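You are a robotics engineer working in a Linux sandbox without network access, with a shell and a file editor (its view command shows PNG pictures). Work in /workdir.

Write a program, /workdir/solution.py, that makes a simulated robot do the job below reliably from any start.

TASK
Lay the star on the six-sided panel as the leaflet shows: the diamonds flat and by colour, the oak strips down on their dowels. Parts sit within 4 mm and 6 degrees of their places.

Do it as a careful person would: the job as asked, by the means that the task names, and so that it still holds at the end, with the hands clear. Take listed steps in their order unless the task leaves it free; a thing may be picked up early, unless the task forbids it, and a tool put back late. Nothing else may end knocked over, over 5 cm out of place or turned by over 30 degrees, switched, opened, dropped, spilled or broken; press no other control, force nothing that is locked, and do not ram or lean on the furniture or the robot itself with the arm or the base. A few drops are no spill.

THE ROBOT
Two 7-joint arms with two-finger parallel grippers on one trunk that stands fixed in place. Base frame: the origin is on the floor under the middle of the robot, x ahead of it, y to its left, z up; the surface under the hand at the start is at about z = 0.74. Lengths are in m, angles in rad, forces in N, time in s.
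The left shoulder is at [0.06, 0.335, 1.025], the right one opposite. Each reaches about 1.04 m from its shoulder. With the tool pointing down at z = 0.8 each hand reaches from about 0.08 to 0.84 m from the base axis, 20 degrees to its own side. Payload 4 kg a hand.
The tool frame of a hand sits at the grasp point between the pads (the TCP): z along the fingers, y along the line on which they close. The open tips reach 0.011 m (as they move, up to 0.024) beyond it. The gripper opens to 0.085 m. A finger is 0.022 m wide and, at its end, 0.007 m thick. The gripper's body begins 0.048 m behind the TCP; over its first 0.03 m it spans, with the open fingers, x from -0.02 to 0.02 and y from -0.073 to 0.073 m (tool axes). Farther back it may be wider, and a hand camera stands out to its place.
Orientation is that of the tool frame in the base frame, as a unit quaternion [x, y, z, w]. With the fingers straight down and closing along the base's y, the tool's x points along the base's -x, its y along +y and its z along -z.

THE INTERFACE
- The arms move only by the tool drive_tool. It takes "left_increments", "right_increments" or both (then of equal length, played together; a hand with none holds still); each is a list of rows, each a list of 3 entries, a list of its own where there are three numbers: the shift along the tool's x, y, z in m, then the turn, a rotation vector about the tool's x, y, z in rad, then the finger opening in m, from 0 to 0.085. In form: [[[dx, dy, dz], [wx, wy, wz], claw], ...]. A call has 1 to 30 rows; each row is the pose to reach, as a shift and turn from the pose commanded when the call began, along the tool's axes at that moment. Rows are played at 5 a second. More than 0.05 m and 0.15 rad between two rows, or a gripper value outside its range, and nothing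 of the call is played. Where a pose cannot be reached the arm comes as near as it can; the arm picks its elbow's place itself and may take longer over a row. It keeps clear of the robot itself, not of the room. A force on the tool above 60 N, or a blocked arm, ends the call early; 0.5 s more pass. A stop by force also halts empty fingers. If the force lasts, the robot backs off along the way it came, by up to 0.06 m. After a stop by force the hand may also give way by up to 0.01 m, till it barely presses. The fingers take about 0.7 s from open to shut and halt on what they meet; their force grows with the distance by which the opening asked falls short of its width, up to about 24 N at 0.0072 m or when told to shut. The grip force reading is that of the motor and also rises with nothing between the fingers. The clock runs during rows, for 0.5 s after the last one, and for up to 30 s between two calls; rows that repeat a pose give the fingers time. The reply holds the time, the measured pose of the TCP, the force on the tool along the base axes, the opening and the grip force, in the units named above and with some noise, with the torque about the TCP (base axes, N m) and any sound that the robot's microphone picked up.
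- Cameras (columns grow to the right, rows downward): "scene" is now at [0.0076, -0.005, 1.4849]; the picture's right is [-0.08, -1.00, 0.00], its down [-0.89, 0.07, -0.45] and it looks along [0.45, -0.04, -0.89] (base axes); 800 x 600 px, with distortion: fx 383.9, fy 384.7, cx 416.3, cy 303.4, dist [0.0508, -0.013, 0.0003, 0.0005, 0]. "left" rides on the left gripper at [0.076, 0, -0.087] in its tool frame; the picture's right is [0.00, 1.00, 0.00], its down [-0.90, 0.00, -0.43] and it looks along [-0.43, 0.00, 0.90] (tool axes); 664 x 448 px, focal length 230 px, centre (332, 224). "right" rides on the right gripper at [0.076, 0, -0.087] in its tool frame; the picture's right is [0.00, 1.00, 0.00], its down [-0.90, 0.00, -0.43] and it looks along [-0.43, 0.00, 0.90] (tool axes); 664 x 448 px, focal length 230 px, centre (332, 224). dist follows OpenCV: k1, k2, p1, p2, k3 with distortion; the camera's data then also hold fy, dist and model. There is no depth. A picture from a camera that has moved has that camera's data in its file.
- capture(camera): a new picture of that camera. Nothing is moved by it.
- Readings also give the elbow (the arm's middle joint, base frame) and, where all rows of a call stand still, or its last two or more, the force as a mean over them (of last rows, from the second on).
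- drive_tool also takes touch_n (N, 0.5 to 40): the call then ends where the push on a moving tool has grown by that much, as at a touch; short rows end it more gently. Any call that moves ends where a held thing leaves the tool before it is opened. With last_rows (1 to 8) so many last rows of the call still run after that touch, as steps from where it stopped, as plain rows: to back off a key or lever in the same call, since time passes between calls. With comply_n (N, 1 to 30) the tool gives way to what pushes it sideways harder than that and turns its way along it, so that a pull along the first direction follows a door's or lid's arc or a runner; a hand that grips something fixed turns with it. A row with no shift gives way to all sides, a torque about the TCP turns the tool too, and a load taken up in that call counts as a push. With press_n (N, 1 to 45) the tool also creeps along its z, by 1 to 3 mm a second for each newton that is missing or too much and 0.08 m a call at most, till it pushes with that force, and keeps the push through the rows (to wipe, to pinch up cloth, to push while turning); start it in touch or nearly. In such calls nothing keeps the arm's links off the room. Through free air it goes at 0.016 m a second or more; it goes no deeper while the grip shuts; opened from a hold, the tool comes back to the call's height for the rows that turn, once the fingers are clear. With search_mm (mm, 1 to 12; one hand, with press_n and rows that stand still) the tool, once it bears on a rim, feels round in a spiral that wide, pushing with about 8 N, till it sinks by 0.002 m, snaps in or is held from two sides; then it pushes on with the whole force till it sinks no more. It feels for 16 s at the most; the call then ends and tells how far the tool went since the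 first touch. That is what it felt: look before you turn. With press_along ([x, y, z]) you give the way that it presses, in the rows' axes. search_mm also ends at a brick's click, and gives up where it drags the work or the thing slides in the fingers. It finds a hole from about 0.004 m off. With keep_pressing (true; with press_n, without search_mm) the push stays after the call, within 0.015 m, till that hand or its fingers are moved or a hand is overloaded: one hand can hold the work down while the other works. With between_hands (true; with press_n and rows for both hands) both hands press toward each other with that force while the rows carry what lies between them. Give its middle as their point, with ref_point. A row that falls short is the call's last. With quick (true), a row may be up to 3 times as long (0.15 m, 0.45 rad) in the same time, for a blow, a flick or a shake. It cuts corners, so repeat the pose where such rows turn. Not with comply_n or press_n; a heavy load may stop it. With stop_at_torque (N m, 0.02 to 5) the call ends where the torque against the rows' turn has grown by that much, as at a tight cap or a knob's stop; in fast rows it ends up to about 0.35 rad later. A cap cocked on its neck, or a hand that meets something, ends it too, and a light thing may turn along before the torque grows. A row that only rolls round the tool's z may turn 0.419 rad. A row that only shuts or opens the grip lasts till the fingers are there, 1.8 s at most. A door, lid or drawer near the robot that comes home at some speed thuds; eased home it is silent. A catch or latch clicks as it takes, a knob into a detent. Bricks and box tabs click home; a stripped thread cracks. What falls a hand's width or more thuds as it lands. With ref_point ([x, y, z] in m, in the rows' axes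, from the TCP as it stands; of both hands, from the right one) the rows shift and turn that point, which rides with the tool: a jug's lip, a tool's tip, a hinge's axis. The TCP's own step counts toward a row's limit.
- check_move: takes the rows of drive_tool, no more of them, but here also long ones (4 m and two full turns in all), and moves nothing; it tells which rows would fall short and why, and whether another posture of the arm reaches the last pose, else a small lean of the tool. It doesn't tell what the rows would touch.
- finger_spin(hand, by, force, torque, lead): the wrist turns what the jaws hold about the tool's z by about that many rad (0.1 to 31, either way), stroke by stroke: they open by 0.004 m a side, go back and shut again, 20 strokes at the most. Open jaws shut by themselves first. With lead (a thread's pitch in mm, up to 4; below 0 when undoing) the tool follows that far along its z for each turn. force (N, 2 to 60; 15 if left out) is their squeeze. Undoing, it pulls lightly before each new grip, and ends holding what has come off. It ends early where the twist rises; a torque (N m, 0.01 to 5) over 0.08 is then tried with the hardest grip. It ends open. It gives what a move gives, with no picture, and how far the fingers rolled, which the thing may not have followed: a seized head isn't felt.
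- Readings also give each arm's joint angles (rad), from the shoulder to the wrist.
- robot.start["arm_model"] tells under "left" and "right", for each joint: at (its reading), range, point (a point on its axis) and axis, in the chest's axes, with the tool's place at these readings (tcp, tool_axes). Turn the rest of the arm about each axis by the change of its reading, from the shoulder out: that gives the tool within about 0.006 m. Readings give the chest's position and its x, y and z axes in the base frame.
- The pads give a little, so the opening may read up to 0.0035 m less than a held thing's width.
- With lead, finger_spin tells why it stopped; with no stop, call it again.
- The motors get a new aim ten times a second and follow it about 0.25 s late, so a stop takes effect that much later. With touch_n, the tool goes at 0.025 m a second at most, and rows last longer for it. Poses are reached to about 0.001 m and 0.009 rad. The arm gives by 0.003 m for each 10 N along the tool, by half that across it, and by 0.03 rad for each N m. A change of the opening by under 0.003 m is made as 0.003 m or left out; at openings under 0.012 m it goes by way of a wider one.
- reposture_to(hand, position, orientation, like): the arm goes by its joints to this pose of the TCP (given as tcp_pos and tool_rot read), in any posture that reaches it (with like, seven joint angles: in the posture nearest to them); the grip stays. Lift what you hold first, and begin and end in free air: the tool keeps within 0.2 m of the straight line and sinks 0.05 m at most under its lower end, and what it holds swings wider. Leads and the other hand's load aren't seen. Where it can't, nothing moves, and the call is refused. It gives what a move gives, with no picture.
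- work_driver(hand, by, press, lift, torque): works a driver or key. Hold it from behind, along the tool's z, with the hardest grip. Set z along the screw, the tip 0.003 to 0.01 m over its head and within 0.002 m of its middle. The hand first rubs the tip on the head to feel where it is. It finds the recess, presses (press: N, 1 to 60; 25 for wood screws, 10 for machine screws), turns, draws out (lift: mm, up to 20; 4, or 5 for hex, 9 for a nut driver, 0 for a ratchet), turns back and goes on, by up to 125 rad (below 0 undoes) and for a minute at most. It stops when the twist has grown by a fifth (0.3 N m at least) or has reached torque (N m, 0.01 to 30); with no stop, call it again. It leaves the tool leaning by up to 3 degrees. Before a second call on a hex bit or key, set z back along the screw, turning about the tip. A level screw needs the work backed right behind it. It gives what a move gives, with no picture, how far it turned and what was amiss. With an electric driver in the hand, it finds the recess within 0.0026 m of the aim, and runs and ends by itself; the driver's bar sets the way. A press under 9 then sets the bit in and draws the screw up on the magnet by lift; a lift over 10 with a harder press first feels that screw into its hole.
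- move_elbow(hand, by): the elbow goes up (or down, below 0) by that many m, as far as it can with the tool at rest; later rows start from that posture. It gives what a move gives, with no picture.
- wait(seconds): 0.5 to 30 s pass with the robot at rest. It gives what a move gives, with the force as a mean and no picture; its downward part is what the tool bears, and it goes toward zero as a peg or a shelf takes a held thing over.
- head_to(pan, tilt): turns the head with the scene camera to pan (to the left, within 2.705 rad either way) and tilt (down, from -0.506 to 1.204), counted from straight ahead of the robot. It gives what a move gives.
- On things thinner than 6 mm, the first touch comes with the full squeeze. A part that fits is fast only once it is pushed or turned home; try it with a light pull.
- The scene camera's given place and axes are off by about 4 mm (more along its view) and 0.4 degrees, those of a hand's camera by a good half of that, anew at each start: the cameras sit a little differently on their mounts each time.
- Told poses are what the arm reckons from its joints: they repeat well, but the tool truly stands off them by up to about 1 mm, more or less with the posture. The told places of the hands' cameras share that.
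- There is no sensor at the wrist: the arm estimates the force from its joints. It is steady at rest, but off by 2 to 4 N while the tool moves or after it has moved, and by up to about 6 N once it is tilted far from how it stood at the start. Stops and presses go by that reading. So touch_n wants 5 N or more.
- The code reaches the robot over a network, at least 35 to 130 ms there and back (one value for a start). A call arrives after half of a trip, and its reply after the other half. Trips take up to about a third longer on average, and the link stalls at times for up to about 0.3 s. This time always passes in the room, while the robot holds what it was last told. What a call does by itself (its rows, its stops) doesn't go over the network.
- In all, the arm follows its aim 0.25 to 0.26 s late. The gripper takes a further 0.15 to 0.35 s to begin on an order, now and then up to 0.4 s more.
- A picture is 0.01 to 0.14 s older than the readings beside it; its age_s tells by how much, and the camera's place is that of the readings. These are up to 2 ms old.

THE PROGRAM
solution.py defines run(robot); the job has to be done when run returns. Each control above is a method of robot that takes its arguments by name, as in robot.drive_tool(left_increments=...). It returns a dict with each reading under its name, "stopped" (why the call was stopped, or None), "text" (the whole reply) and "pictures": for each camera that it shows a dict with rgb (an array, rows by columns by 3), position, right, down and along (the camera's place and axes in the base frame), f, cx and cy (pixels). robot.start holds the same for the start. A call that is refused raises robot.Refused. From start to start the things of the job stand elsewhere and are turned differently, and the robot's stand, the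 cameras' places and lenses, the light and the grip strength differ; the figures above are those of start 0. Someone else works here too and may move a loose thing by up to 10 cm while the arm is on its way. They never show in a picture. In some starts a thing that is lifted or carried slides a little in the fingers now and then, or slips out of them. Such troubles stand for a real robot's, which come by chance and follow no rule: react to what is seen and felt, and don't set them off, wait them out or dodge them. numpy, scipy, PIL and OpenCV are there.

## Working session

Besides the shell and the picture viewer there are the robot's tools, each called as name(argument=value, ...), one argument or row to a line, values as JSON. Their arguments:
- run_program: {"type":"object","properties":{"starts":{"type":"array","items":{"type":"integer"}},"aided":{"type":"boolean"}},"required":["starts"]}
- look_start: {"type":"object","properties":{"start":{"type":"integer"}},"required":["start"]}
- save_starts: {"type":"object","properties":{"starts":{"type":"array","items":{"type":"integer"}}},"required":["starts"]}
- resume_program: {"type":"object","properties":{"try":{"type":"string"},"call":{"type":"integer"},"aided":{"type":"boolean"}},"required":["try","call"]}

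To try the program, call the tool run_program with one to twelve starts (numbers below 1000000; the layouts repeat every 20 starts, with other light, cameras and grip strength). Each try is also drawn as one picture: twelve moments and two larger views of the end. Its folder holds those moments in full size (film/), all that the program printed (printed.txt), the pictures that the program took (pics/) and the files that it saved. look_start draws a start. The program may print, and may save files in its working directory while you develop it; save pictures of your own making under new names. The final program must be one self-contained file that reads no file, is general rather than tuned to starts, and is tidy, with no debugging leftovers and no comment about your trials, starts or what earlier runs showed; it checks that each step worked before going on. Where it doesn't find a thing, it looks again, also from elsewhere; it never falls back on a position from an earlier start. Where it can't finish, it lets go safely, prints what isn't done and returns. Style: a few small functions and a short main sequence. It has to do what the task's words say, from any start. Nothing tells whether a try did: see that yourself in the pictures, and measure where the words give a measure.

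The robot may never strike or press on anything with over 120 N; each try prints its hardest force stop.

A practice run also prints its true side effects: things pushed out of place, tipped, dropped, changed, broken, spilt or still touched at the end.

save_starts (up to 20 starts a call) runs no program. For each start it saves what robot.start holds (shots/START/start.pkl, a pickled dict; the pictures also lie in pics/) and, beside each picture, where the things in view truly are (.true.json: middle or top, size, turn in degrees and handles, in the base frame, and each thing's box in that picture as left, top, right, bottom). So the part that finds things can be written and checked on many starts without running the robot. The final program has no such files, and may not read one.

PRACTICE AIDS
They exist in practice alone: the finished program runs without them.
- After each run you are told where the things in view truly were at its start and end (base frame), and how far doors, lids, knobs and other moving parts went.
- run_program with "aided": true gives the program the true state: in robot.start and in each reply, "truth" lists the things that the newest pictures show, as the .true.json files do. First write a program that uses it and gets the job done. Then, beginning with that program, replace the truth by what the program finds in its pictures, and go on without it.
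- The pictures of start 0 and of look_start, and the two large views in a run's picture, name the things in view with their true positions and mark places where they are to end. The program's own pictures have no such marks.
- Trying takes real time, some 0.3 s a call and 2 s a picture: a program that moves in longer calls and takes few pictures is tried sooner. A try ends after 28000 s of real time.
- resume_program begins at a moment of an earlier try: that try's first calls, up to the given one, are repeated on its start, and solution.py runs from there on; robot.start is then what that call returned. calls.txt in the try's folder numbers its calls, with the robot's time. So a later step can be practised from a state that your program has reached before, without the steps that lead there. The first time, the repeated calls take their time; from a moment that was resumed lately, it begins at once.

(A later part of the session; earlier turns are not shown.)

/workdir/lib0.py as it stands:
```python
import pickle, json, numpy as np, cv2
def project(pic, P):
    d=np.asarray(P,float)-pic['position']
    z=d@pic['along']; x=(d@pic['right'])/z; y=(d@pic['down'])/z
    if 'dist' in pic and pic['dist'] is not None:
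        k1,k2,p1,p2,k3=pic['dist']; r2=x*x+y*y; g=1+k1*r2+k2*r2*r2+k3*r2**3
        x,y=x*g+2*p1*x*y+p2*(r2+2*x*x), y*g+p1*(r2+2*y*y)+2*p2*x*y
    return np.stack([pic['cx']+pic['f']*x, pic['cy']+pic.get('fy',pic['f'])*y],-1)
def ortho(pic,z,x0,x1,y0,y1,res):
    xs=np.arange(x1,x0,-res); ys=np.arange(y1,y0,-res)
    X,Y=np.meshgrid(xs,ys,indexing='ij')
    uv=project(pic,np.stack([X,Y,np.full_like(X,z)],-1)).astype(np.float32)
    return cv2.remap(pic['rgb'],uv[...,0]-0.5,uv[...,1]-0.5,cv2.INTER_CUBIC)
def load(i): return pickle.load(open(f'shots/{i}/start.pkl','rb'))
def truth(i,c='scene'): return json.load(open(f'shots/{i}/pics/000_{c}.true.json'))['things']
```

View /workdir/pics/a.png

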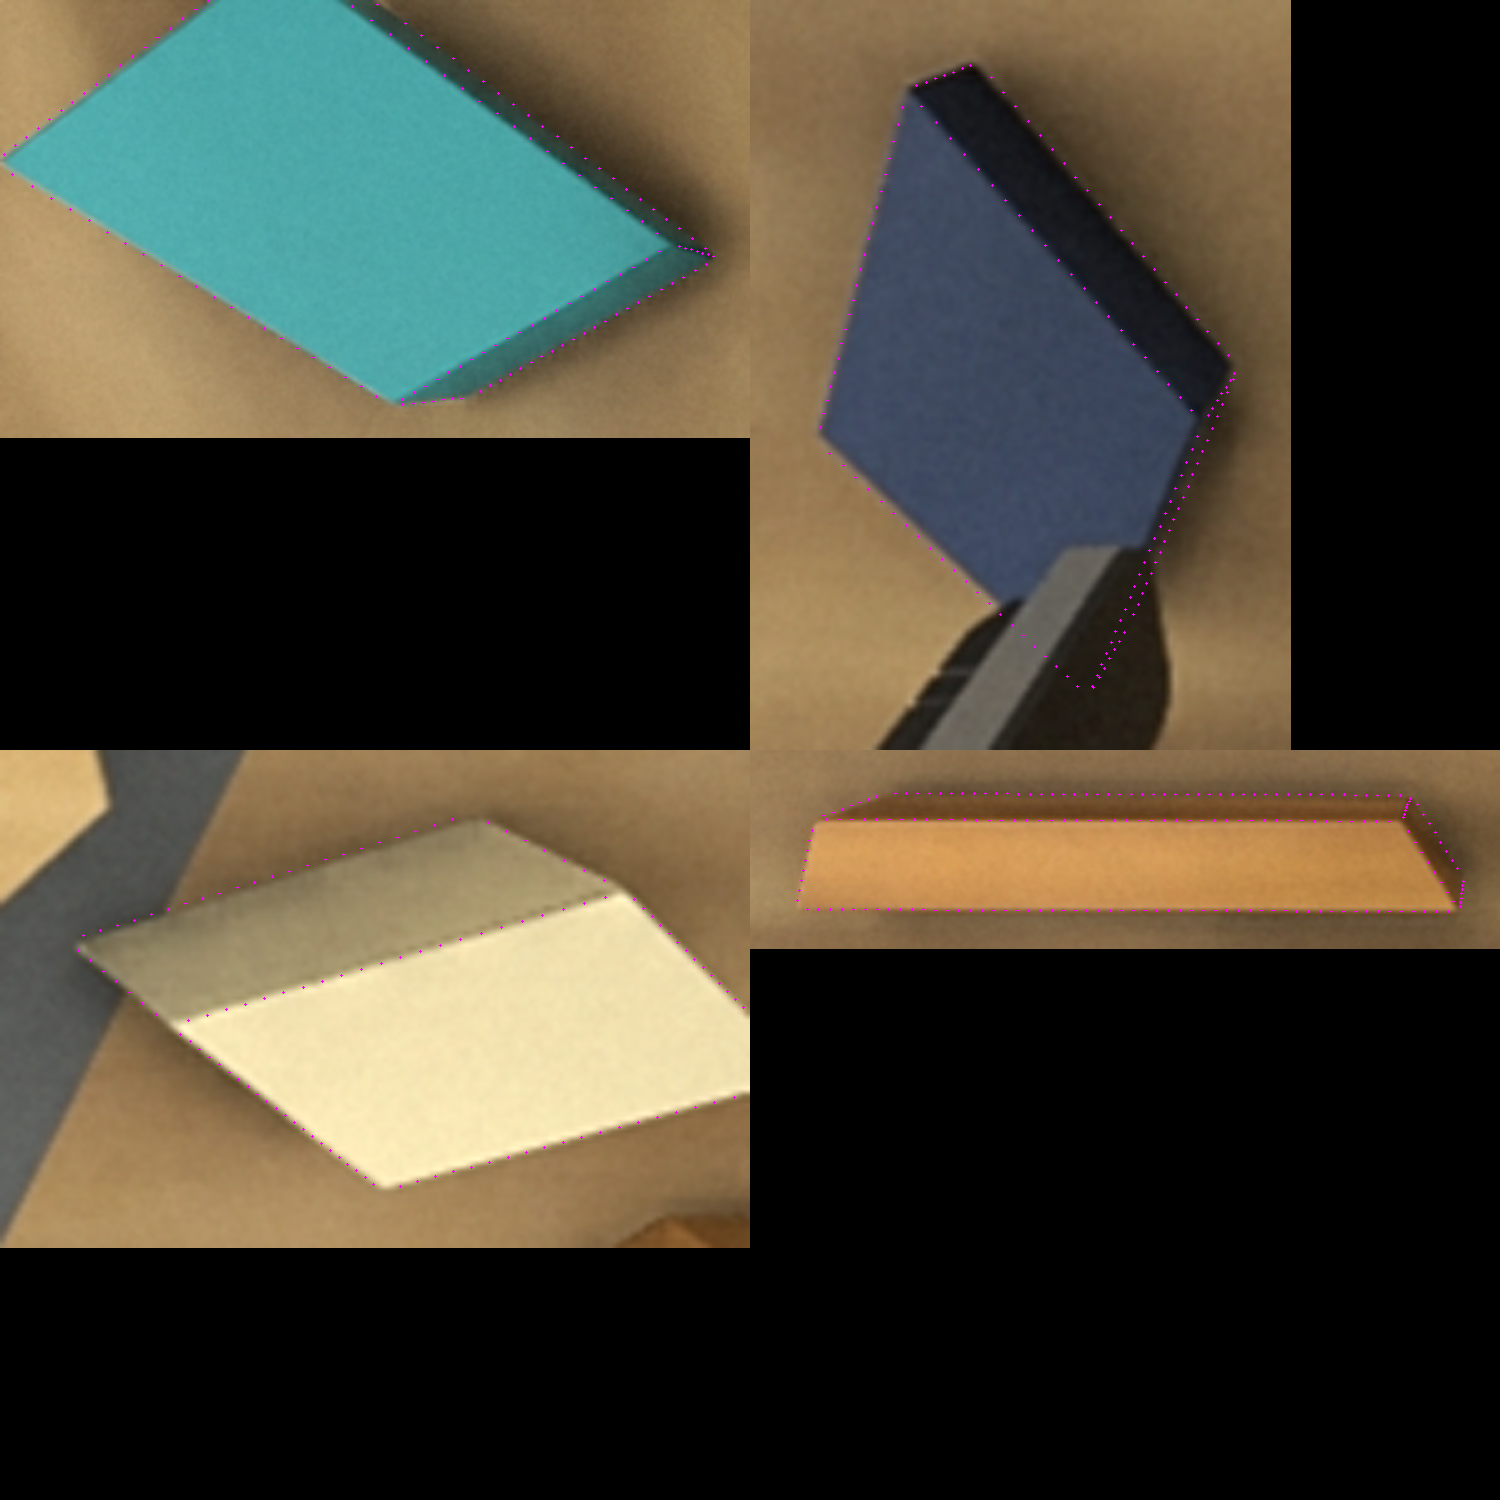

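```bash
cd /workdir; cat > src/a_geom.py <<'E'
"""Lays the star top of the plant stand, step by step as its leaflet shows."""
from dataclasses import dataclass

import cv2
import numpy as np
from scipy.spatial.transform import Rotation

inv, norm = np.linalg.inv, np.linalg.norm


# ---------------------------------------------------------------- geometry (metres, degrees, 4 x 4 poses)

def frame(x=0.0, y=0.0, z=0.0, rx=0.0, ry=0.0, rz=0.0):
    """The pose with this shift and this rotation vector."""
    pose = np.eye(4)
    pose[:3, :3] = cv2.Rodrigues(np.radians([rx, ry, rz]))[0]
    pose[:3, 3] = x, y, z
    return pose


def numbers(pose):
    """The six numbers from which frame() builds this pose."""
    return np.r_[pose[:3, 3], Rotation.from_matrix(pose[:3, :3]).as_rotvec(degrees=True)]


def apply(pose, points):
    return np.asarray(points) @ pose[:3, :3].T + pose[:3, 3]


def yaw_of(pose):
    return np.degrees(np.arctan2(pose[1, 0], pose[0, 0]))


def tilt_of(pose):
    return np.degrees(np.arccos(np.clip(pose[2, 2], -1, 1)))


def apart(a, b):
    """The level distance between two poses."""
    return norm(a[:2, 3] - b[:2, 3])


def ramp(value, low, high):
    return np.clip((value - low) / (high - low), 0, 1)


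class Prism:
    """A convex upright solid, with sample points along its edges."""

    def __init__(self, outline, low, high):
        self.outline = np.array(outline, float)
        n = len(outline)
        top, foot = np.c_[outline, np.full(n, high)], np.c_[outline, np.full(n, low)]
        sides = np.cross(np.roll(top, -1, 0) - top, [0, 0, 1])
        self.corners = np.r_[top, foot]
        self.normals = np.r_[sides / norm(sides, axis=1)[:, None], [[0, 0, 1], [0, 0, -1]]]
        self.offsets = (self.corners @ self.normals.T).max(0)
        points, along, faces = [], [], []
        for i in range(n):
            j = (i + 1) % n
            for a, b, pair in (top[i], top[j], (i, n)), (foot[i], foot[j], (i, n + 1)), (top[j], foot[j], (i, j)):
                count = int(np.sqrt(norm(b - a)) * 70)
                points += list(np.linspace(a, b, count + 2)[1:-1])
                along += [(b - a) / norm(b - a)] * count
                faces += [pair] * count
        self.points, self.along, self.faces = np.array(points), np.array(along), np.array(faces)

    def distance(self, pose, points):
        """How far each point lies outside the solid (below 0: inside)."""
        return (apply(inv(pose), points) @ self.normals.T - self.offsets).max(-1)

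    def hides(self, pose, eye, points, margin):
        """Which points the solid, grown by the margin, hides from the eye."""
        back = inv(pose)
        start = apply(back, eye)
        rate = (apply(back, points) - start) @ self.normals.T + 1e-12
        reach = (self.offsets + margin - self.normals @ start) / rate
        return np.where(rate < 0, reach, 0).max(1) < np.where(rate > 0, reach, 1).min(1).clip(None, 1)


def box(x, ys, low, high):
    return Prism([(-x, min(ys)), (x, min(ys)), (x, max(ys)), (-x, max(ys))], low, high)


# ---------------------------------------------------------------- the kit, the leaflet and the gripper

THICK = 0.016
DOWEL_HEIGHT = 0.008
PANEL = Prism([apply(frame(rz=30 + 60 * k), [0.1147, 0, 0])[:2] for k in range(6)], -0.012, 0)
DIAMOND = Prism([(0.0408, 0), (0, 0.02355), (-0.0408, 0), (0, -0.02355)], -THICK / 2, THICK / 2)
STRIP = Prism([(0.057, 0.008), (-0.057, 0.008), (-0.0478, -0.008), (0.0478, -0.008)], -THICK / 2, THICK / 2)
DOWN = frame(ry=180)


def shape_of(kind):
    return {"panel": PANEL, "oak": STRIP}.get(kind, DIAMOND)


def tip_reach(width):
    """How far the fingertips reach beyond the tool's centre at this opening."""
    return np.interp(width, [0.02, 0.041, 0.06, 0.085], [0.024, 0.023, 0.0195, 0.011])


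def fingers(width):
    """The two fingers as boxes in the tool's frame."""
    tip = tip_reach(width)
    tiers = (0.011, 0.0075, tip), (0.013, 0.014, tip - 0.02), (0.02, 0.035, tip - 0.04)
    return [box(x, (s * width / 2, s * (width / 2 + thick)), -0.06, end) for x, thick, end in tiers for s in (1, -1)]


PALM = box(0.02, (-0.075, 0.075), -0.1, -0.045)
E
cat > src/b_vision.py <<'E'


# ---------------------------------------------------------------- seeing

class View:
    """A picture with its camera. The mount corrects the camera's told place; the tool's fingers hide part of it."""

    def __init__(self, picture, mount=np.eye(4), grey=(1, 1, 1), tool=None, width=0.0):
        self.told = frame(*picture["position"])
        axes = np.c_[picture["right"], picture["down"], picture["along"]]
        self.told[:3, :3] = Rotation.from_matrix(axes).as_matrix()
        self.pose, self.grey = self.told @ mount, np.array(grey, np.float32)
        self.focal = np.array([picture["f"], picture.get("fy", picture["f"])])
        self.centre = np.array([picture["cx"], picture["cy"]]) - 0.5
        self.radial = picture.get("dist", [0, 0])[:2]
        self.image = cv2.GaussianBlur(picture["rgb"].astype(np.float32), (0, 0), 0.6)
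        self.hiders = [] if tool is None else [(solid, tool, 0.001) for solid in [PALM, *fingers(width)]]

    def pixels(self, local):
        flat = local[..., :2] / np.maximum(local[..., 2:], 0.01)
        r2 = np.minimum((flat ** 2).sum(-1, keepdims=True), 3)
        return flat * (1 + self.radial[0] * r2 + self.radial[1] * r2 ** 2) * self.focal + self.centre

    def project(self, points):
        return self.pixels(apply(inv(self.pose), points))

    def sample(self, uv):
        uv = np.array(uv, np.float32, ndmin=3)
        return cv2.remap(self.image, uv[..., 0], uv[..., 1], cv2.INTER_LINEAR, borderMode=cv2.BORDER_REPLICATE)

    def sees(self, points, hiders=()):
        uv = self.project(points)
        seen = ((uv > 4) & (uv < np.array(self.image.shape[1::-1]) - 5)).all(1)
        for solid, pose, margin in [*self.hiders, *hiders]:
            seen[seen] = ~solid.hides(pose, self.pose[:3, 3], points[seen], margin)
        return seen

    def colours(self, points, hiders=()):
        """The colours of those points that can be seen."""
        return self.sample(self.project(points))[0][self.sees(points, hiders)]


def likeness(rgb, grey, kind):
    """How well colours fit a kind of part, from 0 to 1, given the camera's grey."""
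    red, green, blue = np.moveaxis(np.log(rgb / grey + 3), -1, 0)
    redder, yellower = red - green, green - blue
    teal, orange = ramp(-redder, 0.25, 0.45), ramp(redder - 0.6 * yellower, 0.1, 0.16)
    if kind == "cream":
        pale = np.maximum(ramp(yellower, 0.08, 0.13), ramp(rgb[..., 1], 235, 250))
        return pale * ramp(-yellower, -0.33, -0.27) * ramp(-redder, -0.17, -0.12) * (1 - teal)
    return {"teal": teal, "orange": orange, "blue": ramp(-yellower, 0.08, 0.17) * (1 - teal),
            "oak": ramp(redder + yellower, 0.6, 0.74) * (1 - orange), "panel": ramp(rgb.max(-1), 60, 150)}[kind]


def spot(view, kinds, centre, half, hiders=(), cell=0.002):
    """Rough poses of things whose tops lie in a level square: (score, kind, pose), best first."""
    ticks = np.arange(-half, half, cell)
    grid = np.stack(np.meshgrid(ticks, ticks, 0.0, indexing="ij"), -1)[:, :, 0] + centre
    seen = view.sees(grid.reshape(-1, 3), hiders).reshape(grid.shape[:2])
    rgb = view.sample(view.project(grid))
    down, right = np.gradient(np.log(rgb + 30), axis=(0, 1))
    edges = ((down + 1j * right) ** 2).sum(-1)
    edges = edges / (abs(edges) + 0.003) * cv2.erode(seen.astype(np.uint8), None)
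    layers = [cv2.GaussianBlur(part.astype(np.float32), (0, 0), 0.8) for part in (edges.real, edges.imag)]
    found = []
    for kind in kinds:
        shape = shape_of(kind)
        colour = (likeness(rgb, view.grey, kind) * seen).astype(np.float32)
        yaws = np.arange(-30, 30, 3) if kind == "panel" else np.arange(-90, 90, 5)
        scores = np.array([match_outline(layers, colour, shape, yaw, cell) for yaw in yaws])
        best = scores.max(0)
        for i, j in np.argwhere((best > 0.15) & (best == cv2.dilate(best, np.ones((11, 11))))):
            top = frame(*grid[i, j], rz=yaws[scores[:, i, j].argmax()])
            found.append((best[i, j], kind, top @ frame(z=-shape.corners[0, 2])))
    return sorted(found, key=lambda item: -item[0])


def match_outline(layers, colour, shape, yaw, cell):
    """At every cell, how well the top face, turned so, meets edges along its rim and its colour within."""
    turn, rim = frame(rz=yaw), shape.faces[:, 1] == len(shape.outline)
    radius = int(norm(shape.outline, axis=1).max() / cell) + 2
    cells = np.rint(apply(turn, shape.points[rim])[:, :2] / cell).astype(int) + radius
    along = apply(turn, shape.along[rim])
    wanted = np.zeros((2 * radius + 1,) * 2, complex)
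    np.add.at(wanted, tuple(cells.T), -(along[:, 0] + 1j * along[:, 1]) ** 2 / len(cells))
    face = cv2.fillConvexPoly(np.zeros(wanted.shape, np.float32), cv2.convexHull(cells[:, ::-1].astype(np.int32)), 1)
    real, imaginary, inside = (cv2.filter2D(layer, -1, kernel, borderType=cv2.BORDER_CONSTANT) for layer, kernel in
                               zip([*layers, colour], (wanted.real, wanted.imag, face / face.sum())))
    return (real + imaginary) * inside


def match_edges(view, shape, seen_as, reach, hiders):
    """For a shape posed in the camera's frame: its edge points in sight, their normals in the picture,
    the picture's edges within reach of them, and how clear these are."""
    eye = inv(seen_as)[:3, 3]
    breadth = (shape.normals @ eye - shape.offsets) / (eye @ eye) * view.focal[0] * THICK
    keep = (breadth[shape.faces] > 1.5).any(1)
    keep[keep] = view.sees(apply(view.pose @ seen_as, shape.points[keep]), hiders)
    points = shape.points[keep]
    if len(points) == 0:
        return points, points[:, :2], points[:, :2], points[:, 0]
    uv = view.pixels(apply(seen_as, points))
    along = view.pixels(apply(seen_as, points + 0.001 * shape.along[keep])) - uv
    along /= norm(along, axis=1)[:, None] + 1e-9
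    across = along[:, ::-1] * [-1, 1]
    steps = np.arange(-reach - 1, reach + 1.01, 0.5)
    line = uv[:, None] + steps[:, None] * across[:, None]
    profile = sum(view.sample(line + k * along[:, None]) for k in (-1.3, 0, 1.3)) / 3
    slope = norm(profile[:, 2:] - profile[:, :-2], axis=2) / (profile[:, 1:-1].max(2) + 60)
    before, mid, after = slope[:, :-2], slope[:, 1:-1], slope[:, 2:]
    peaks = np.where((mid >= before) & (mid > after), np.minimum(mid, 0.08 + 0.1 * mid), 0)
    peaks *= np.exp(-(steps[2:-2] / reach) ** 2)
    at = np.arange(len(points)), peaks.argmax(1)
    shift = steps[2:-2][at[1]] + 0.25 * ((before - after) / (before - 2 * mid + after - 1e-9))[at].clip(-1, 1)
    return points, across, uv + shift[:, None] * across, ramp(mid[at], 0.015, 0.05) * (peaks[at] > 0)


def fit_edges(sights, spread, reaches):
    """Finds the unknowns that lay shapes' edges on those in the pictures, and how well each edge point then fits.

    A sight is (view, shape, a function from the unknowns to the shape's pose in the camera's frame, hiders).
    The spread says how far each unknown is expected to lie from 0; the reaches are search widths in pixels."""
    spread = np.array(spread, float)
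    x = np.zeros(len(spread))

    def misses(values):
        return np.concatenate([((view.pixels(apply(model(values), points)) - edge) * across).sum(1)
                               for (view, _, model, _), (points, across, edge, _) in zip(sights, matches)])

    for reach in reaches:
        matches = [match_edges(view, shape, model(x), reach, hiders) for view, shape, model, hiders in sights]
        clear, miss = np.concatenate([match[3] for match in matches]), misses(x)
        slopes = np.array([(misses(x + 0.01 * step) - miss) / 0.01 for step in np.diag(spread)])
        change = np.zeros(len(x))
        for scale in reach / np.array([2, 4, 5, 5]):
            weighted = slopes * clear / (1 + ((miss + change @ slopes) / scale) ** 2) / (reach / 2) ** 2
            change = np.linalg.solve(weighted @ slopes.T + np.eye(len(x)), -weighted @ miss - x / spread)
        x = x + change * spread
    return x, clear * np.exp(-(misses(x) / 0.9) ** 2)


def fit_pose(views, shape, guess, spread, hiders=(), reaches=(6, 4, 2.5, 2)):
    sights = [(view, shape, lambda x, seen=inv(view.pose) @ guess: seen @ frame(*x), hiders) for view in views]
    x, fits = fit_edges(sights, spread, reaches)
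    return guess @ frame(*x), fits
E
cat > build.sh <<'E'
cat src/[a-f]_*.py > lib.py
E
sh build.sh
cat > t3.py <<'E'
from lib import *
from lib0 import load, truth
import time, collections
np.set_printoptions(precision=2, suppress=True, linewidth=170)
K=['oak','cream','teal','blue','orange']
S=collections.defaultdict(list)
for i in range(20):
    s=load(i); T={}
    for c in ['scene','left','right']:
        for t in truth(i,c): T[tuple(t['centre'])]=t
    T=list(T.values())
    C=np.array([t['centre'] for t in T if t['yaw']==-90 and 'oak' in t['name']]); k=C[:,0].argmin(); 
    ym=np.mean([t['centre'][1] for t in T]); px=C[k,0]-0.088; py=C[k,1]+(-.285 if C[k,1]>ym else .285)
    line=f'{i}: '
    for c in ['scene','left','right']:
        tool=None
        if c!='scene':
            tool=frame(*s[c+'_tcp_pos']); tool[:3,:3]=Rotation.from_quat(s[c+'_tool_rot']).as_matrix()
        v=View(s['pictures'][c],tool=tool,width=.085)
        f=spot(v,['panel'],[.55,0,.761],.4,cell=.003)
        line+=f"{c} {f[0][0]:.2f}/{f[1][0] if len(f)>1 else 0:.2f} {(f[0][2][:2,3]-[px,py])*1e3} | " if f else 'none | '
        if c=='scene': continue
        m=np.median(v.colours(np.array([[px+a,py+b,.749] for a in(-.11,-.1,.1) for b in(-.115,.115)])),0); v.grey=m/m[1]
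        t0=time.time(); f=spot(v,K,[px,s[c+'_tcp_pos'][1],.765],.28); dt=time.time()-t0
        used=set()
        for sc,kind,p in f:
            d=[norm(p[:2,3]-t['centre'][:2]) if t['name'].startswith(kind) else 9 for t in T]; j=np.argmin(d)
            if d[j]<.02 and j not in used: used.add(j); S[kind].append(sc)
            elif d[j]>.05 and not(kind=='cream' and abs(p[0,3]-px)<.09 and abs(p[1,3]-py)>.2): S['false '+kind].append((round(float(sc),2),i,c,(p[:2,3]-[px,py]).round(2).tolist()))
        for j,t in enumerate(T):
            P=np.array(t['centre'])+[[.04,.04,0],[-.04,.04,0],[.04,-.04,0],[-.04,-.04,0]]
            if j not in used and v.sees(P).all() and abs(t['centre'][1]-s[c+'_tcp_pos'][1])<.23: print('missed',i,c,t['name'],t['centre'],t['tilt'])
    print(line,round(dt,2))
for k,v in S.items():
    if k.startswith('false'): print(k,len(v),sorted(v)[::-1][:6])
    else: print(k,len(v),np.percentile(v,[0,5,20,50,100]))
E
python3 t3.py
```

```text
0: scene 0.77/0.27 [-1.  2.] | left 0.75/0.31 [5. 2.] | right 0.78/0.31 [-1. -1.] |  2.42
1: scene 0.78/0.35 [1. 2.] | left 0.51/0.32 [ 4. -1.] | right 0.67/0.31 [ 1. -7.] |  2.37
2: scene 0.83/0.29 [-3.  5.] | left 0.78/0.35 [3. 2.] | right 0.67/0.29 [ 3. -1.] |  2.6
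3: scene 0.80/0.31 [-6.  5.] | left 0.68/0.28 [3. 2.] | right 0.69/0.32 [ 3. -1.] |  2.53
4: scene 0.81/0.29 [-3.  5.] | left 0.78/0.36 [ 0. -1.] | right 0.71/0.31 [ 3. -1.] |  2.34
5: scene 0.83/0.30 [2. 2.] | left 0.80/0.36 [2. 5.] | right 0.65/0.28 [-1.  5.] |  2.39
6: scene 0.80/0.28 [ 2. -4.] | left 0.70/0.32 [-1. -1.] | right 0.80/0.34 [-1. -1.] |  2.36
7: scene 0.77/0.36 [ 4. -4.] | left 0.70/0.30 [-2. -1.] | right 0.69/0.31 [-2. -1.] |  2.52
8: scene 0.81/0.29 [-6. -7.] | left 0.78/0.31 [0. 2.] | right 0.71/0.33 [-3. -1.] |  2.46
missed 9 right oak edge strip [0.766, -0.298, 0.748] 0
9: scene 0.80/0.28 [1. 1.] | left 0.56/0.30 [-2.  1.] | right 0.60/0.27 [-2. -2.] |  2.43
10: scene 0.80/0.29 [  2. -11.] | left 0.76/0.31 [-1.  1.] | right 0.74/0.29 [2. 4.] |  2.71
11: scene 0.75/0.26 [14. -2.] | left 0.67/0.30 [ 5. -2.] | right 0.79/0.35 [-1.  4.] |  2.46
12: scene 0.77/0.36 [6. 4.] | left 0.73/0.32 [6. 1.] | right 0.67/0.28 [0. 1.] |  2.49
13: scene 0.82/0.29 [-4. -2.] | left 0.82/0.36 [5. 4.] | right 0.72/0.31 [-1.  1.] |  2.44
14: scene 0.82/0.34 [-5.  7.] | left 0.59/0.26 [ 4. -2.] | right 0.66/0.28 [ 1. -2.] |  2.44
15: scene 0.78/0.26 [6. 2.] | left 0.80/0.29 [ 0. -1.] | right 0.62/0.28 [0. 2.] |  2.4
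16: scene 0.81/0.28 [-4. -4.] | left 0.80/0.31 [ 2. -1.] | right 0.80/0.35 [-1. -1.] |  2.35
missed 17 left oak edge strip [0.722, 0.068, 0.748] 90
17: scene 0.85/0.30 [ 0. -1.] | left 0.74/0.31 [-3.  5.] | right 0.74/0.22 [ 0. -1.] |  2.41
18: scene 0.80/0.27 [-1. -2.] | left 0.74/0.34 [5. 4.] | right 0.80/0.35 [ 2. -5.] |  2.36
19: scene 0.81/0.35 [5. 4.] | left 0.78/0.35 [2. 1.] | right 0.79/0.33 [2. 1.] |  2.32
cream 80 [0.22 0.46 0.65 0.74 0.84]
orange 40 [0.19 0.5  0.68 0.74 0.82]
oak 101 [0.24 0.31 0.43 0.59 0.78]
blue 39 [0.55 0.57 0.63 0.66 0.76]
teal 40 [0.17 0.52 0.71 0.74 0.8 ]
false oak 7 [(0.25, 13, 'right', [0.1, -0.2]), (0.22, 1, 'left', [0.16, 0.33]), (0.2, 5, 'right', [0.05, -0.03]), (0.17, 2, 'right', [0.05, -0.04]), (0.16, 18, 'right', [0.09, -0.35]), (0.16, 9, 'left', [0.13, 0.13])]
false cream 43 [(0.28, 7, 'right', [0.25, -0.26]), (0.25, 11, 'left', [0.26, 0.28]), (0.24, 11, 'left', [0.26, 0.06]), (0.24, 4, 'left', [-0.08, -0.04]), (0.23, 4, 'left', [-0.04, -0.06]), (0.23, 4, 'left', [-0.06, -0.05])]
```

```bash
cd /workdir; df -h . | tail -1; cat > src/c_parts.py <<'E'


# ---------------------------------------------------------------- telling how a part lies

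@dataclass(eq=False)
class Part:
    kind: str
    pose: np.ndarray

    @property
    def shape(self):
        return shape_of(self.kind)

    @property
    def roll(self):
        """The quarter turns about its length that bring the face now on top to +z."""
        return max((0, 90, 180, -90), key=lambda angle: (self.pose @ frame(rx=angle))[2, 2])

    @property
    def upright(self):
        return self.pose @ frame(rx=self.roll)


def merit(fits):
    return (fits - 0.35).sum()


def best_fit(views, shape, guesses, spread, hiders=(), hops=8):
    """The best edge fit from several guesses and from hops around the leader."""
    dice = np.random.default_rng(0)
    trials = [fit_pose(views, shape, guess, spread, hiders, (8, 5, 3, 2)) for guess in guesses]
    for _ in range(hops):
        leader = max(trials, key=lambda trial: merit(trial[1]))[0]
        trials.append(fit_pose(views, shape, leader @ frame(*dice.normal(0, 0.6, 6) * spread), spread, hiders))
    return max(trials, key=lambda trial: merit(trial[1]))


def shows(view, part, hiders=()):
    """Whether the part is really there in this view, by its edges and by the colour of its upper face."""
    _, fits = fit_pose([view], part.shape, part.pose, np.full(6, 1e-4), hiders, (2,))
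    face = part.shape.points[part.shape.faces[:, 1] == len(part.shape.outline)] * [0.6, 0.6, 1]
    colours = view.colours(apply(part.upright, face), hiders)
    print('   shows', part.kind, len(fits), round(fits.mean(), 2) if len(fits) else 0, len(colours), likeness(colours, view.grey, part.kind).mean().round(2) if len(colours) else 0)  #DBG
    return len(colours) > 5 and fits.sum() > max(20, 0.45 * len(fits)) \
        and likeness(colours, view.grey, part.kind).mean() > 0.4


def hole_darkness(view, pose):
    """How much darker than the wood a strip's -z face is where the holes belong; None if the face is out of sight."""
    sight = apply(inv(pose), view.pose[:3, 3])
    ring = np.array([apply(frame(rz=angle), [0.0015, 0, -THICK / 2]) for angle in range(0, 360, 45)])
    contrasts = []
    for x in -0.03, 0.03:
        hole, *wood = (view.colours(apply(pose, ring + [x + aside, 0, 0])) for aside in (0, -0.009, 0.009))
        if min(map(len, [hole, *wood])) > 3:
            contrasts.append(1 - hole.mean() / min(patch.mean() for patch in wood))
    return np.mean(contrasts) if contrasts and -sight[2] > 0.25 * norm(sight) else None


def measure(views, part, hiders):
    """The exact pose of a roughly known part. A strip's -z is the face with the holes."""
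    turns = [frame(rx=angle) for angle in ((0, 90, 180, -90) if part.kind == "oak" else (0,))]
    leans = [frame(), frame(rx=18), frame(rx=-18), frame(z=-0.007), frame(ry=9), frame(ry=-9)]
    guesses = [part.pose @ lean @ turn for turn in turns for lean in leans]
    pose, fits = best_fit(views, part.shape, guesses, np.array([0.003, 0.003, 0.004, 12, 6, 3]), hiders)
    other = pose @ frame(ry=180)
    holed = [0.0, 0.0]
    if part.kind == "oak":
        dark = [[hole_darkness(view, side) for view in views] for side in (pose, other)]
        holed = [sum(value - 0.08 for value in side if value is not None) for side in dark]
        print('   holes', dark)  #DBG
    found = Part(part.kind, pose if holed[0] + 0.001 * pose[2, 2] > holed[1] + 0.001 * other[2, 2] else other)
    print('  measure', part.kind, mm(found.upright), 'roll', found.roll, 'fit', len(fits), fits.mean().round(2) if len(fits) else 0)  #DBG
    return found if all(shows(view, found, hiders) for view in views) else None
E
cat > src/d_hand.py <<'E'


# ---------------------------------------------------------------- moving

class Trouble(Exception):
    """A step did not work; the job looks again and retries."""


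class Hand:
    def __init__(self, robot, side):
        self.robot, self.side, self.reply = robot, side, robot.start
        self.sign = 1 if side == "left" else -1
        self.opening, self.mount, self.grey = 0.085, np.eye(4), np.ones(3)

    def read(self, name):
        return np.array(self.reply[f"{self.side}_{name}"])

    @property
    def pose(self):
        pose = frame(*self.read("tcp_pos"))
        pose[:3, :3] = Rotation.from_quat(self.read("tool_rot")).as_matrix()
        return pose

    def heading(self, pose):
        """The way the camera faces, counted within the wrist's one turn of travel."""
        return self.sign * ((self.sign * yaw_of(pose @ DOWN) + 60) % 360 - 60)

    def can_face(self, pose):
        """Whether the wrist has the travel for this pose; it has less far out on the hand's own side."""
        return 135 * max(self.sign * pose[1, 3] - 0.22, 0) - 36 < self.sign * self.heading(pose) < 277

    def path(self, goals, step):
        """Poses along straight lines through the goals, never turning through the wrist's stop."""
        def unwrapped(pose):
            heading = self.heading(pose)
            return np.r_[pose[:3, 3], numbers(frame(rz=-heading) @ pose @ DOWN)[3:], heading]

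        corners, poses = [unwrapped(pose) for pose in (self.pose, *goals)], []
        for start, end in zip(corners, corners[1:]):
            way = end - start
            count = int(max(norm(way[:3]) / step, (norm(way[3:6]) + abs(way[6])) / 7.5)) + 1
            poses += [frame(*p[:3], rz=p[6]) @ frame(0, 0, 0, *p[3:6]) @ DOWN
                      for p in np.linspace(start, end, count + 1)[1:]]
        return poses

    def move(self, *goals, step=0.04, dwell=1, **options):
        """Drives through the goals; False if the hand was stopped or fell short."""
        poses = self.path(goals, step)
        poses += poses[-1:] * dwell
        for chunk in np.array_split(np.array(poses), (len(poses) + 21) // 22):
            rows = [numbers(inv(self.pose) @ pose) for pose in chunk]
            rows = [[row[:3].tolist(), np.radians(row[3:]).tolist(), float(self.opening)] for row in rows]
            self.reply = self.robot.drive_tool(**{f"{self.side}_increments": rows}, **options)
            left_over = numbers(inv(self.pose) @ chunk[-1])
            if self.reply["stopped"] or norm(left_over[:3]) > 0.008 or norm(left_over[3:]) > 3:
                print('   short', self.side, mm(inv(self.pose) @ chunk[-1]), self.read('wrist_force'), self.read('joint angles'), self.reply['stopped'] and self.reply['stopped'][:110])  #DBG
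                return False
        return True

    def grip(self, opening):
        self.opening = opening
        self.move(self.pose, dwell=4)

    def holds(self):
        return self.opening == 0 and self.read("width") > 0.008

    def look(self):
        picture = self.robot.capture(camera=self.side)["pictures"][self.side]
        keep(picture, self)  #DBG
        return View(picture, self.mount, self.grey, self.pose, float(self.read("width")))
E
cat > src/e_job.py <<'E'


# ---------------------------------------------------------------- the work place

KINDS = "oak", "cream", "orange", "teal", "blue"
GRIP_DEPTH = 0.0045     # fingers take a part by its upper rim, so that they stay above its neighbours
HOVER = 0.024           # a carried part's height over the panel
ENTRY = 0.0105          # the height at which it is slid home: over the dowels, beside its neighbours


def strip_at(angle):
    return Part("oak", frame(rz=angle) @ frame(0.0913, 0, THICK / 2, rz=-90))


def star_at(kind, angle):
    return Part(kind, frame(rz=angle) @ frame(0.0415, 0, THICK / 2))


def cream_at(angle):
    return Part("cream", frame(rz=angle) @ frame(0.0719, 0, THICK / 2, rz=90))


# The leaflet's steps 2 to 7, in the panel's frame; angles count to the left from the far side.
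LEAFLET = [
    strip_at(0), strip_at(60), strip_at(-60),
    cream_at(30), cream_at(-30),
    star_at("teal", 0), star_at("orange", 60), star_at("blue", -60),
    cream_at(90), cream_at(-90), star_at("blue", 120), star_at("orange", -120), star_at("teal", 180),
    cream_at(150), cream_at(-150),
    strip_at(120), strip_at(-120), strip_at(180),
]


class Bench:
    """The hands, and what is known of the panel, the parts laid on it and the loose ones."""

    def __init__(self, robot):
        self.hands = [Hand(robot, "left"), Hand(robot, "right")]
        self.home = self.panel = None
        self.laid = {}      # place in the leaflet -> pose on the panel
        self.loose = []

    def built(self, margin=-0.0005, but=None):
        """The panel and its parts as (shape, pose, margin)."""
        return [(PANEL, self.panel, margin)] + [(place.shape, self.panel @ pose, margin)
                                                for place, pose in self.laid.items() if place is not but]

    def clearance(self, points, but=None):
        """How far the points stay from everything known, dowels included."""
        things = [(part.shape, part.pose) for part in self.loose if part is not but]
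        things += [(shape, pose) for shape, pose, _ in self.built()]
        gaps = [shape.distance(pose, points).min() for shape, pose in things]
        dowels = [apply(self.panel @ strip_at(a).pose, [x, 0, -0.003]) for a in range(0, 360, 60) for x in (-0.03, 0.03)]
        return min(*gaps, norm(points[:, None] - np.array(dowels), axis=2).min() - 0.004)

    def above(self, x, y, height, heading):
        """A tool pose pointing down, counted from where the panel first lay."""
        return frame(*self.home[:3, 3] + [x, y, height], rz=heading) @ DOWN


def travel(bench, hand, goal, height=0.075):
    """Up, across and down, turning only well clear of the leaflet."""
    def passing(pose, back):
        pose = pose.copy()
        pose[2, 3] = max(pose[2, 3], bench.home[2, 3] + height)
        pose[0, 3] = min(pose[0, 3], bench.home[0, 3] + 0.09) if back else pose[0, 3]
        return pose

    turning = abs(hand.heading(goal) - hand.heading(hand.pose)) > 25
    stops = [hand.pose]
    for pose in passing(hand.pose, False), passing(hand.pose, turning), passing(goal, turning), passing(goal, False):
        if norm(pose - stops[-1]) > 0.003 and norm(pose - goal) > 0.003:
            stops.append(pose)
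    if not hand.move(*stops[1:], goal, step=0.03 if hand.holds() else 0.045):
        raise Trouble("the hand did not arrive")


def park(bench, hand):
    rest = bench.above(-0.05, hand.sign * 0.42, 0.22, hand.sign * 60)
    if norm(hand.pose - rest) > 0.05:
        travel(bench, hand, rest)


def take_turn(bench, hand):
    for other in bench.hands:
        if other is not hand:
            park(bench, other)
    return hand


# ---------------------------------------------------------------- finding the panel and the parts

def sight_panel(views, centre, half):
    """The rough pose of the panel, or None."""
    found = [item for view in views for item in spot(view, ["panel"], centre, half, cell=0.003)]
    score, _, pose = max(found, key=lambda item: item[0], default=(0, None, None))
    print('panel score', score)  #DBG
    return pose @ frame(z=0) if score > 0.45 else None


def find_panel(robot, bench):
    pictures = list(robot.start["pictures"].values())
    for pan in 0.0, 0.45, -0.45, None:
        bench.home = bench.panel = sight_panel(map(View, pictures), [0.55, 0, 0.76], 0.45)
        if bench.panel is not None or pan is None:
            return bench.panel is not None
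        robot.head_to(pan=pan, tilt=1.0)
        pictures = robot.capture(camera="scene")["pictures"].values()


def calibrate(bench, hand):
    """Learns where the hand's camera really sits, its grey, and the panel's height, from the bare panel."""
    views = []
    for heading in hand.sign * np.array([210, 100, -10]):
        travel(bench, hand, frame(*bench.panel[:3, 3], rz=heading) @ frame(0.04, 0, 0.11) @ DOWN)
        views.append(hand.look())
        hand.opening = 0.0
    travel(bench, hand, frame(*bench.panel[:3, 3], rz=heading) @ frame(z=0.04) @ DOWN)
    if hand.move(hand.pose @ frame(z=0.03), step=0.0015, touch_n=6):
        raise Trouble("the panel was not felt")
    guess = bench.panel.copy()
    guess[2, 3] = hand.pose[2, 3] - tip_reach(0)
    hand.move(hand.pose @ frame(z=-0.04))
    sights = [(view, PANEL, lambda x, told=view.told: inv(told @ frame(*x[6:])) @ guess @ frame(*x[:6]), ())
              for view in views]
    x, fits = fit_edges(sights, [0.01, 0.01, 1e-5, 0.03, 0.03, 3] + [0.004] * 3 + [0.4] * 3, (20, 12, 8, 4, 2, 2))
    print('calibrated', hand.side, mm(guess @ frame(*x[:6])), mm(frame(*x[6:])), fits.mean())  #DBG
    if fits.mean() < 0.6:
        raise Trouble("the panel's outline was not clear")
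    bench.home = bench.panel = guess @ frame(*x[:6])
    hand.mount = frame(*x[6:])
    mat = apply(bench.panel, PANEL.points[PANEL.faces[:, 1] == 7] * [1.17, 1.17, 1])
    grey = np.median(np.concatenate([view.colours(mat, bench.built()) for view in views]), axis=0)
    hand.grey = grey / grey[1]
    print('grey', grey)  #DBG


def track_panel(bench, view, hiders=()):
    """Refits the panel, with the strips on it, in this view. True if it is seen where it was."""
    level = frame(*bench.panel[:2, 3], bench.home[2, 3], rz=yaw_of(bench.panel))
    pieces = [(PANEL, np.eye(4))] + [(STRIP, pose) for place, pose in bench.laid.items() if place.kind == "oak"]
    sights = [(view, shape, lambda x, pose=pose: inv(view.pose) @ level @ frame(*x) @ pose,
               bench.built(-0.0015) + list(hiders)) for shape, pose in pieces]
    x, fits = fit_edges(sights, [0.002, 0.002, 0.0006, 0.1, 0.1, 0.7], (6, 4, 2.5, 2))
    print('  panel', mm(level @ frame(*x)), len(fits), fits.mean().round(2))  #DBG
    if fits.sum() < max(30, 0.5 * len(fits)):
        return False
    bench.panel = level @ frame(*x)
    return True


def note_parts(bench, view, centre, half, rise=0.004):
    """Enters the loose parts that this view shows, their tops about so high over the panel's, and returns them."""
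    fresh = []
    for score, kind, pose in spot(view, KINDS, [*centre, bench.home[2, 3] + rise], half, bench.built(-0.001)):
        part = Part(kind, pose)
        known = [p.pose for p in fresh if p.kind == kind]
        if score > 0.27 and all(apart(pose, other) > 0.03 for other in known):
            fresh.append(part)
            print('   spot', kind, round(float(score), 2), mm(pose)[[0, 1, 5]])  #DBG
    bench.loose = fresh + [old for old in bench.loose
                           if not any(p.kind == old.kind and apart(p.pose, old.pose) < 0.03 for p in fresh)]
    return fresh


def survey(bench, hand, x=0.0, y=0.25):
    """Looks over the hand's side of the table from two places."""
    for ahead in 0.09, -0.04:
        travel(bench, hand, bench.above(x + ahead + 0.04, hand.sign * y, 0.2, hand.sign * 5))
        note_parts(bench, hand.look(), bench.home[:2, 3] + [x + ahead - 0.03, hand.sign * y], 0.26)


# ---------------------------------------------------------------- picking up

def grip_width(kind):
    return THICK if kind == "oak" else 0.0408


def goals_of(place):
    """The poses on the panel that fill this place."""
    return [place.pose] if place.kind == "oak" else [place.pose, place.pose @ frame(rz=180)]


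def choose_grasp(bench, hand, part):
    """The tool pose across the part's upper rim that has room for the fingers and suits the wrist."""
    width = grip_width(part.kind)
    pads = np.concatenate([finger.points for finger in fingers(width + 0.011)[:4]])
    angles, shifts = ((0, 180), (0, 0.015, -0.015)) if part.kind == "oak" else ((30, -30, 150, -150), (0,))
    options = []
    for angle in angles:
        for shift in shifts:
            grasp = part.upright @ frame(shift, 0, THICK / 2 - GRIP_DEPTH + tip_reach(width), rz=angle) @ DOWN
            camera_ahead = apply(grasp, [0.09, 0, -0.087])[0] - bench.home[0, 3]
            cost = (1e3 * max(0.003 - bench.clearance(apply(grasp, pads), part), 0) + 20 * abs(shift)
                    + 40 * max(camera_ahead - 0.17, 0) + abs(hand.heading(grasp) - hand.sign * 80) / 200)
            if hand.can_face(grasp):
                options.append((cost, grasp))
    print('  grasp costs', np.array([o[0] for o in options]))  #DBG
    return min(options, key=lambda option: option[0])[1]


def inspect(bench, hand, part):
    """Finds the part afresh and measures it from two sides, ending with the open fingers just over it."""
    heading = hand.heading(choose_grasp(bench, hand, part))
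    aside = 0.055 * (1 if np.sin(np.radians(heading)) > 0 else -1)
    hand.opening = grip_width(part.kind) + 0.011
    travel(bench, hand, frame(*part.pose[:3, 3], rz=heading) @ frame(0.03, aside, 0.105) @ DOWN)
    views = [hand.look()]
    bench.loose.remove(part)
    fresh = note_parts(bench, views[0], part.pose[:2, 3], 0.15, part.pose[2, 3] + THICK / 2 - bench.home[2, 3])
    rough = min((p for p in fresh if p.kind == part.kind), key=lambda p: apart(p.pose, part.pose), default=None)
    if rough is None or apart(rough.pose, part.pose) > 0.03:
        raise Trouble("the part is not where it was")
    for look_again in True, False:
        found = measure(views, rough, bench.built())
        if found is None:
            raise Trouble("the part could not be made out")
        rough.pose = found.pose
        if look_again:
            travel(bench, hand, choose_grasp(bench, hand, rough) @ frame(z=-0.026), 0.06)
            views.append(hand.look())
    if tilt_of(rough.upright) < 2.5:
        rough.pose = frame(*rough.pose[:3, 3], rz=yaw_of(rough.pose)) @ frame(rx=-rough.roll)
    return rough


def pick(bench, hand, part):
    """Takes the part and returns it as it sits in the tool's frame."""
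    grasp = choose_grasp(bench, hand, part)
    if abs(hand.heading(grasp) - hand.heading(hand.pose)) > 10:
        travel(bench, hand, grasp @ frame(z=-0.026), 0.06)
    hand.move(grasp @ frame(z=-0.014), step=0.01, dwell=0)
    if not hand.move(grasp, step=0.003, touch_n=8):
        raise Trouble("the fingers met something")
    hand.grip(0.0)
    print('  gripped', hand.read('width'), mm(inv(grasp) @ hand.pose))  #DBG
    if abs(hand.read("width") - grip_width(part.kind)) > 0.004:
        raise Trouble("the fingers missed the part")
    bench.loose.remove(part)
    return Part(part.kind, inv(hand.pose) @ part.pose)


def check_hold(hand, view, held):
    """Measures how the part now sits between the pads."""
    part = Part(held.kind, hand.pose @ held.pose)
    pads = hand.pose @ frame(*held.pose[:3, 3])
    trials = []
    for x, z, pitch in (0, 0, 0), (0.005, 0, 0), (-0.005, 0, 0), (0, 0.003, 0), (0, 0, 10), (0, 0, -10):
        start = pads @ frame(x, -held.pose[1, 3], z, ry=pitch)
        sight = view, part.shape, lambda x: inv(view.pose) @ start @ frame(*x) @ inv(pads) @ part.pose, ()
        change, fits = fit_edges([sight], [0.004, 0.0005, 0.002, 0.2, 5, 0.4], (7, 4, 2.5, 2))
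        trials.append((merit(fits), start @ frame(*change) @ inv(pads) @ part.pose))
    part.pose = max(trials, key=lambda trial: trial[0])[1]
    print('  hold', mm(inv(hand.pose) @ part.pose @ inv(held.pose) @ frame(*held.pose[:3, 3])), np.array([t[0] for t in trials]), hand.read('width'))  #DBG
    if not shows(view, part):
        raise Trouble("the part in the fingers could not be made out")
    held.pose = inv(hand.pose) @ part.pose


# ---------------------------------------------------------------- putting down

def release(hand):
    hand.move(hand.pose @ frame(z=-0.001))
    hand.grip(hand.read("width") + 0.007)


def lay(bench, hand, held, place):
    """Lowers the held part a little short of its place, slides it home, and lets go."""
    goal = min(goals_of(place), key=lambda pose: abs(hand.heading(bench.panel @ pose @ inv(held.pose)) - hand.heading(hand.pose))
               + 1e3 * (not hand.can_face(bench.panel @ pose @ inv(held.pose))))
    short = place.pose[:2, 1] if place.kind == "oak" else np.array([-1.0, 0.0])

    def tool(height, back=0.0):
        return bench.panel @ frame(*back * short, height) @ goal @ inv(held.pose)

    travel(bench, hand, tool(HOVER, 0.0025), 0.07)
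    for _ in range(4):
        view = hand.look()
        check_hold(hand, view, held)
        if not track_panel(bench, view, [(held.shape, hand.pose @ held.pose, 0.001)]):
            raise Trouble("the panel is not where it was")
        if tilt_of(tool(0) @ DOWN) > 7 or not 0.001 < tip_reach(grip_width(held.kind)) + THICK / 2 - held.pose[2, 3] < 0.007:
            raise Trouble("the part has slid in the fingers")
        hand.move(tool(HOVER - 0.004, 0.0025), step=0.005, dwell=0)
        if hand.move(tool(ENTRY, 0.0025), tool(ENTRY), step=0.002, touch_n=8):
            print('  entry', mm(inv(bench.panel @ goal) @ hand.pose @ held.pose))  #DBG
            hand.move(tool(-0.002), step=0.0012, touch_n=6)
        height = (inv(bench.panel @ goal) @ hand.pose @ held.pose)[2, 3]
        print('  down', mm(inv(bench.panel @ goal) @ hand.pose @ held.pose), hand.read('wrist_force'))  #DBG
        if height < DOWEL_HEIGHT - 0.0013:
            release(hand)
            return goal
        hand.move(hand.pose @ frame(z=-0.004), tool(HOVER, 0.0025), step=0.006)
    raise Trouble("the part would not go down")


def press_down(bench, hand, place):
    """Presses a strip home with the shut fingers; the height of the touch tells whether it is down."""
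    top = bench.panel @ frame(*place.pose[:2, 3], THICK + tip_reach(0), rz=hand.heading(hand.pose) - yaw_of(bench.panel)) @ DOWN
    hand.move(top @ frame(z=-0.014), step=0.01)
    hand.grip(0.0)
    hand.move(top @ frame(z=0.004), step=0.0015, touch_n=10)
    proud = hand.pose[2, 3] - top[2, 3]
    print('  pressed', round(proud * 1e3, 2))  #DBG
    return abs(proud) < 0.0015


def check_place(bench, view, place):
    """The part's pose on the panel as this view shows it, or None if it is not seen there."""
    hiders = bench.built(but=place)
    spread = np.array([0.002, 0.002, 0.001, 2, 2, 2])
    pose, _ = best_fit([view], place.shape, [bench.panel @ place.pose], spread, hiders, 4)
    print('  placed', place.kind, mm(inv(bench.panel @ place.pose) @ pose))  #DBG
    return inv(bench.panel) @ pose if shows(view, Part(place.kind, pose), hiders) else None


def sits_right(place, pose, within=0.0025):
    if pose is None:
        return False
    off = numbers(inv(place.pose) @ pose)
    return norm(off[:2]) < within and abs(off[2]) < 0.002 and norm(off[3:5]) < 4 and abs(off[5]) < 4


def set_aside(bench, hand, held):
    """Stands the held part on the roomiest spot of the board and returns it as it lies there."""
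    roll = Part(held.kind, hand.pose @ held.pose).roll
    seat = held.pose @ frame(rx=roll)
    over = frame(*inv(seat)[:3, 3], rz=yaw_of(inv(seat) @ DOWN))
    options = []
    for x in np.arange(-0.11, 0.101, 0.02):
        for y in np.arange(0.2, 0.341, 0.02):
            for heading in 0, 90:
                spot_pose = bench.above(x, hand.sign * y, -0.004, hand.sign * heading) @ DOWN @ frame(rz=-yaw_of(over))
                room = bench.clearance(apply(spot_pose, held.shape.points * [1, 2, 1]))
                options.append((min(room, 0.04) - 0.02 * apart(spot_pose, hand.pose) + 1e-5 * heading, spot_pose))
    target = max(options, key=lambda option: option[0])[1]
    travel(bench, hand, target @ frame(z=0.02) @ inv(seat), 0.07)
    hand.move(target @ frame(z=-0.012) @ inv(seat), step=0.002, touch_n=6)
    part = Part(held.kind, hand.pose @ held.pose)
    release(hand)
    bench.loose.append(part)
    return part


def tip_over(hand, strip):
    """With the strip between the open fingers, rolls it a quarter turn towards its holes with one pad."""
    base = strip.upright if (inv(strip.upright) @ strip.pose)[1, 2] < 0.5 else strip.upright @ frame(rz=180)
    turn = 0 if base[:3, 0] @ hand.pose[:3, 0] < 0 else 180
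    opening = 0.05
    touch = -THICK / 2, THICK / 2 - 0.0035

    def tool(angle, back=0.0):
        pivot = np.array([0, THICK / 2, -THICK / 2])
        pad = pivot + apply(frame(rx=-angle), np.array([0, *touch]) - pivot)
        return base @ frame(*pad + [0, opening / 2 - back, tip_reach(opening)], rz=turn) @ DOWN

    hand.grip(opening)
    hand.move(tool(0, 0.003), step=0.005)
    hand.move(*map(tool, range(0, 66, 5)), step=0.005)
    strip.pose = base @ frame(y=THICK, rx=-90) @ inv(base) @ strip.pose
E
cat > src/f_main.py <<'E'


# ---------------------------------------------------------------- the job

def nearest_part(bench, kind, tries):
    """The handiest loose part of this kind, looking over the table again if none is known."""
    for x, y in (0, 0.25), (0, 0.08), (-0.08, 0.42), (0.06, 0.42), (None, None):
        parts = [part for part in bench.loose if part.kind == kind]
        if parts:
            return min(parts, key=lambda part: apart(part.pose, bench.panel) + (part.roll != 0))
        if x is not None:
            for hand in bench.hands:
                survey(bench, take_turn(bench, hand), x, y)
    return None


def fill(bench, place):
    """One attempt to bring a part to its place."""
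    part = nearest_part(bench, place.kind, 0)
    if part is None:
        raise Trouble("no such part is in sight")
    hand = take_turn(bench, bench.hands[int(part.pose[1, 3] < bench.home[1, 3])])
    held = None
    try:
        part = inspect(bench, hand, part)
        held = pick(bench, hand, part)
        if part.roll:
            tip_over(hand, set_aside(bench, hand, held))
            return False
        lay(bench, hand, held, place)
    except Trouble:
        if held is not None and hand.holds():
            set_aside(bench, hand, held)
        elif held is not None:
            bench.loose.append(Part(held.kind, frame(*hand.pose[:2, 3], bench.home[2, 3] - 0.004)))
        else:
            hand.grip(0.06)
        raise
    down = place.kind != "oak" or press_down(bench, hand, place)
    hand.opening = 0.085
    hand.move(hand.pose @ frame(z=-0.03), hand.pose @ frame(-0.025, 0, -0.05))
    view = hand.look()
    track_panel(bench, view, [(place.shape, bench.panel @ place.pose, -0.0005)])
    pose = check_place(bench, view, place)
    if down and sits_right(place, pose):
        bench.laid[place] = pose
    else:
        bench.loose.append(Part(place.kind, bench.panel @ (place.pose if pose is None else pose)))
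    return place in bench.laid


def run(robot):
    bench = Bench(robot)
    if not find_panel(robot, bench):
        print("Nothing is done: the panel was not found.")
        return
    for hand in bench.hands:
        calibrate(bench, take_turn(bench, hand))
        survey(bench, hand)
    for place in LEAFLET:
        for attempt in range(6):
            print('PLACE', LEAFLET.index(place), place.kind, 'attempt', attempt, 't', max(h.reply['time_s'] for h in bench.hands), 'view', len(KEPT), 'cpu', round(time.process_time()))  #DBG
            try:
                if fill(bench, place):
                    break
            except Trouble as trouble:
                print(f"{place.kind}: {trouble}")
        else:
            break
    for hand in bench.hands:
        park(bench, hand)
    print('laid', len(bench.laid))
E
cat > src/dev.py <<'E'


import pickle, time
np.set_printoptions(precision=2, suppress=True, linewidth=170)
KEPT = []
def mm(T): return numbers(T) * [1e3, 1e3, 1e3, 1, 1, 1]
def keep(picture, hand):
    KEPT.append(({k: v for k, v in picture.items() if k != 'rgb'}, hand.mount, hand.grey, hand.pose, float(hand.read('width')), hand.side))
    print('  view', len(KEPT) - 1, hand.side)
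    pickle.dump(KEPT, open('views.pkl', 'wb'))
E
cat > build.sh <<'E'
cd /workdir
cat src/[a-f]_*.py src/dev.py > lib.py
if [ "$1" = final ]; then cat src/[a-f]_*.py | grep -v '#DBG$' > solution.py; else cp lib.py solution.py; fi
python3 -c "import solution"
E
sh build.sh
```

```text
/dev/vda        252G  1.6G   80G   2% /
```

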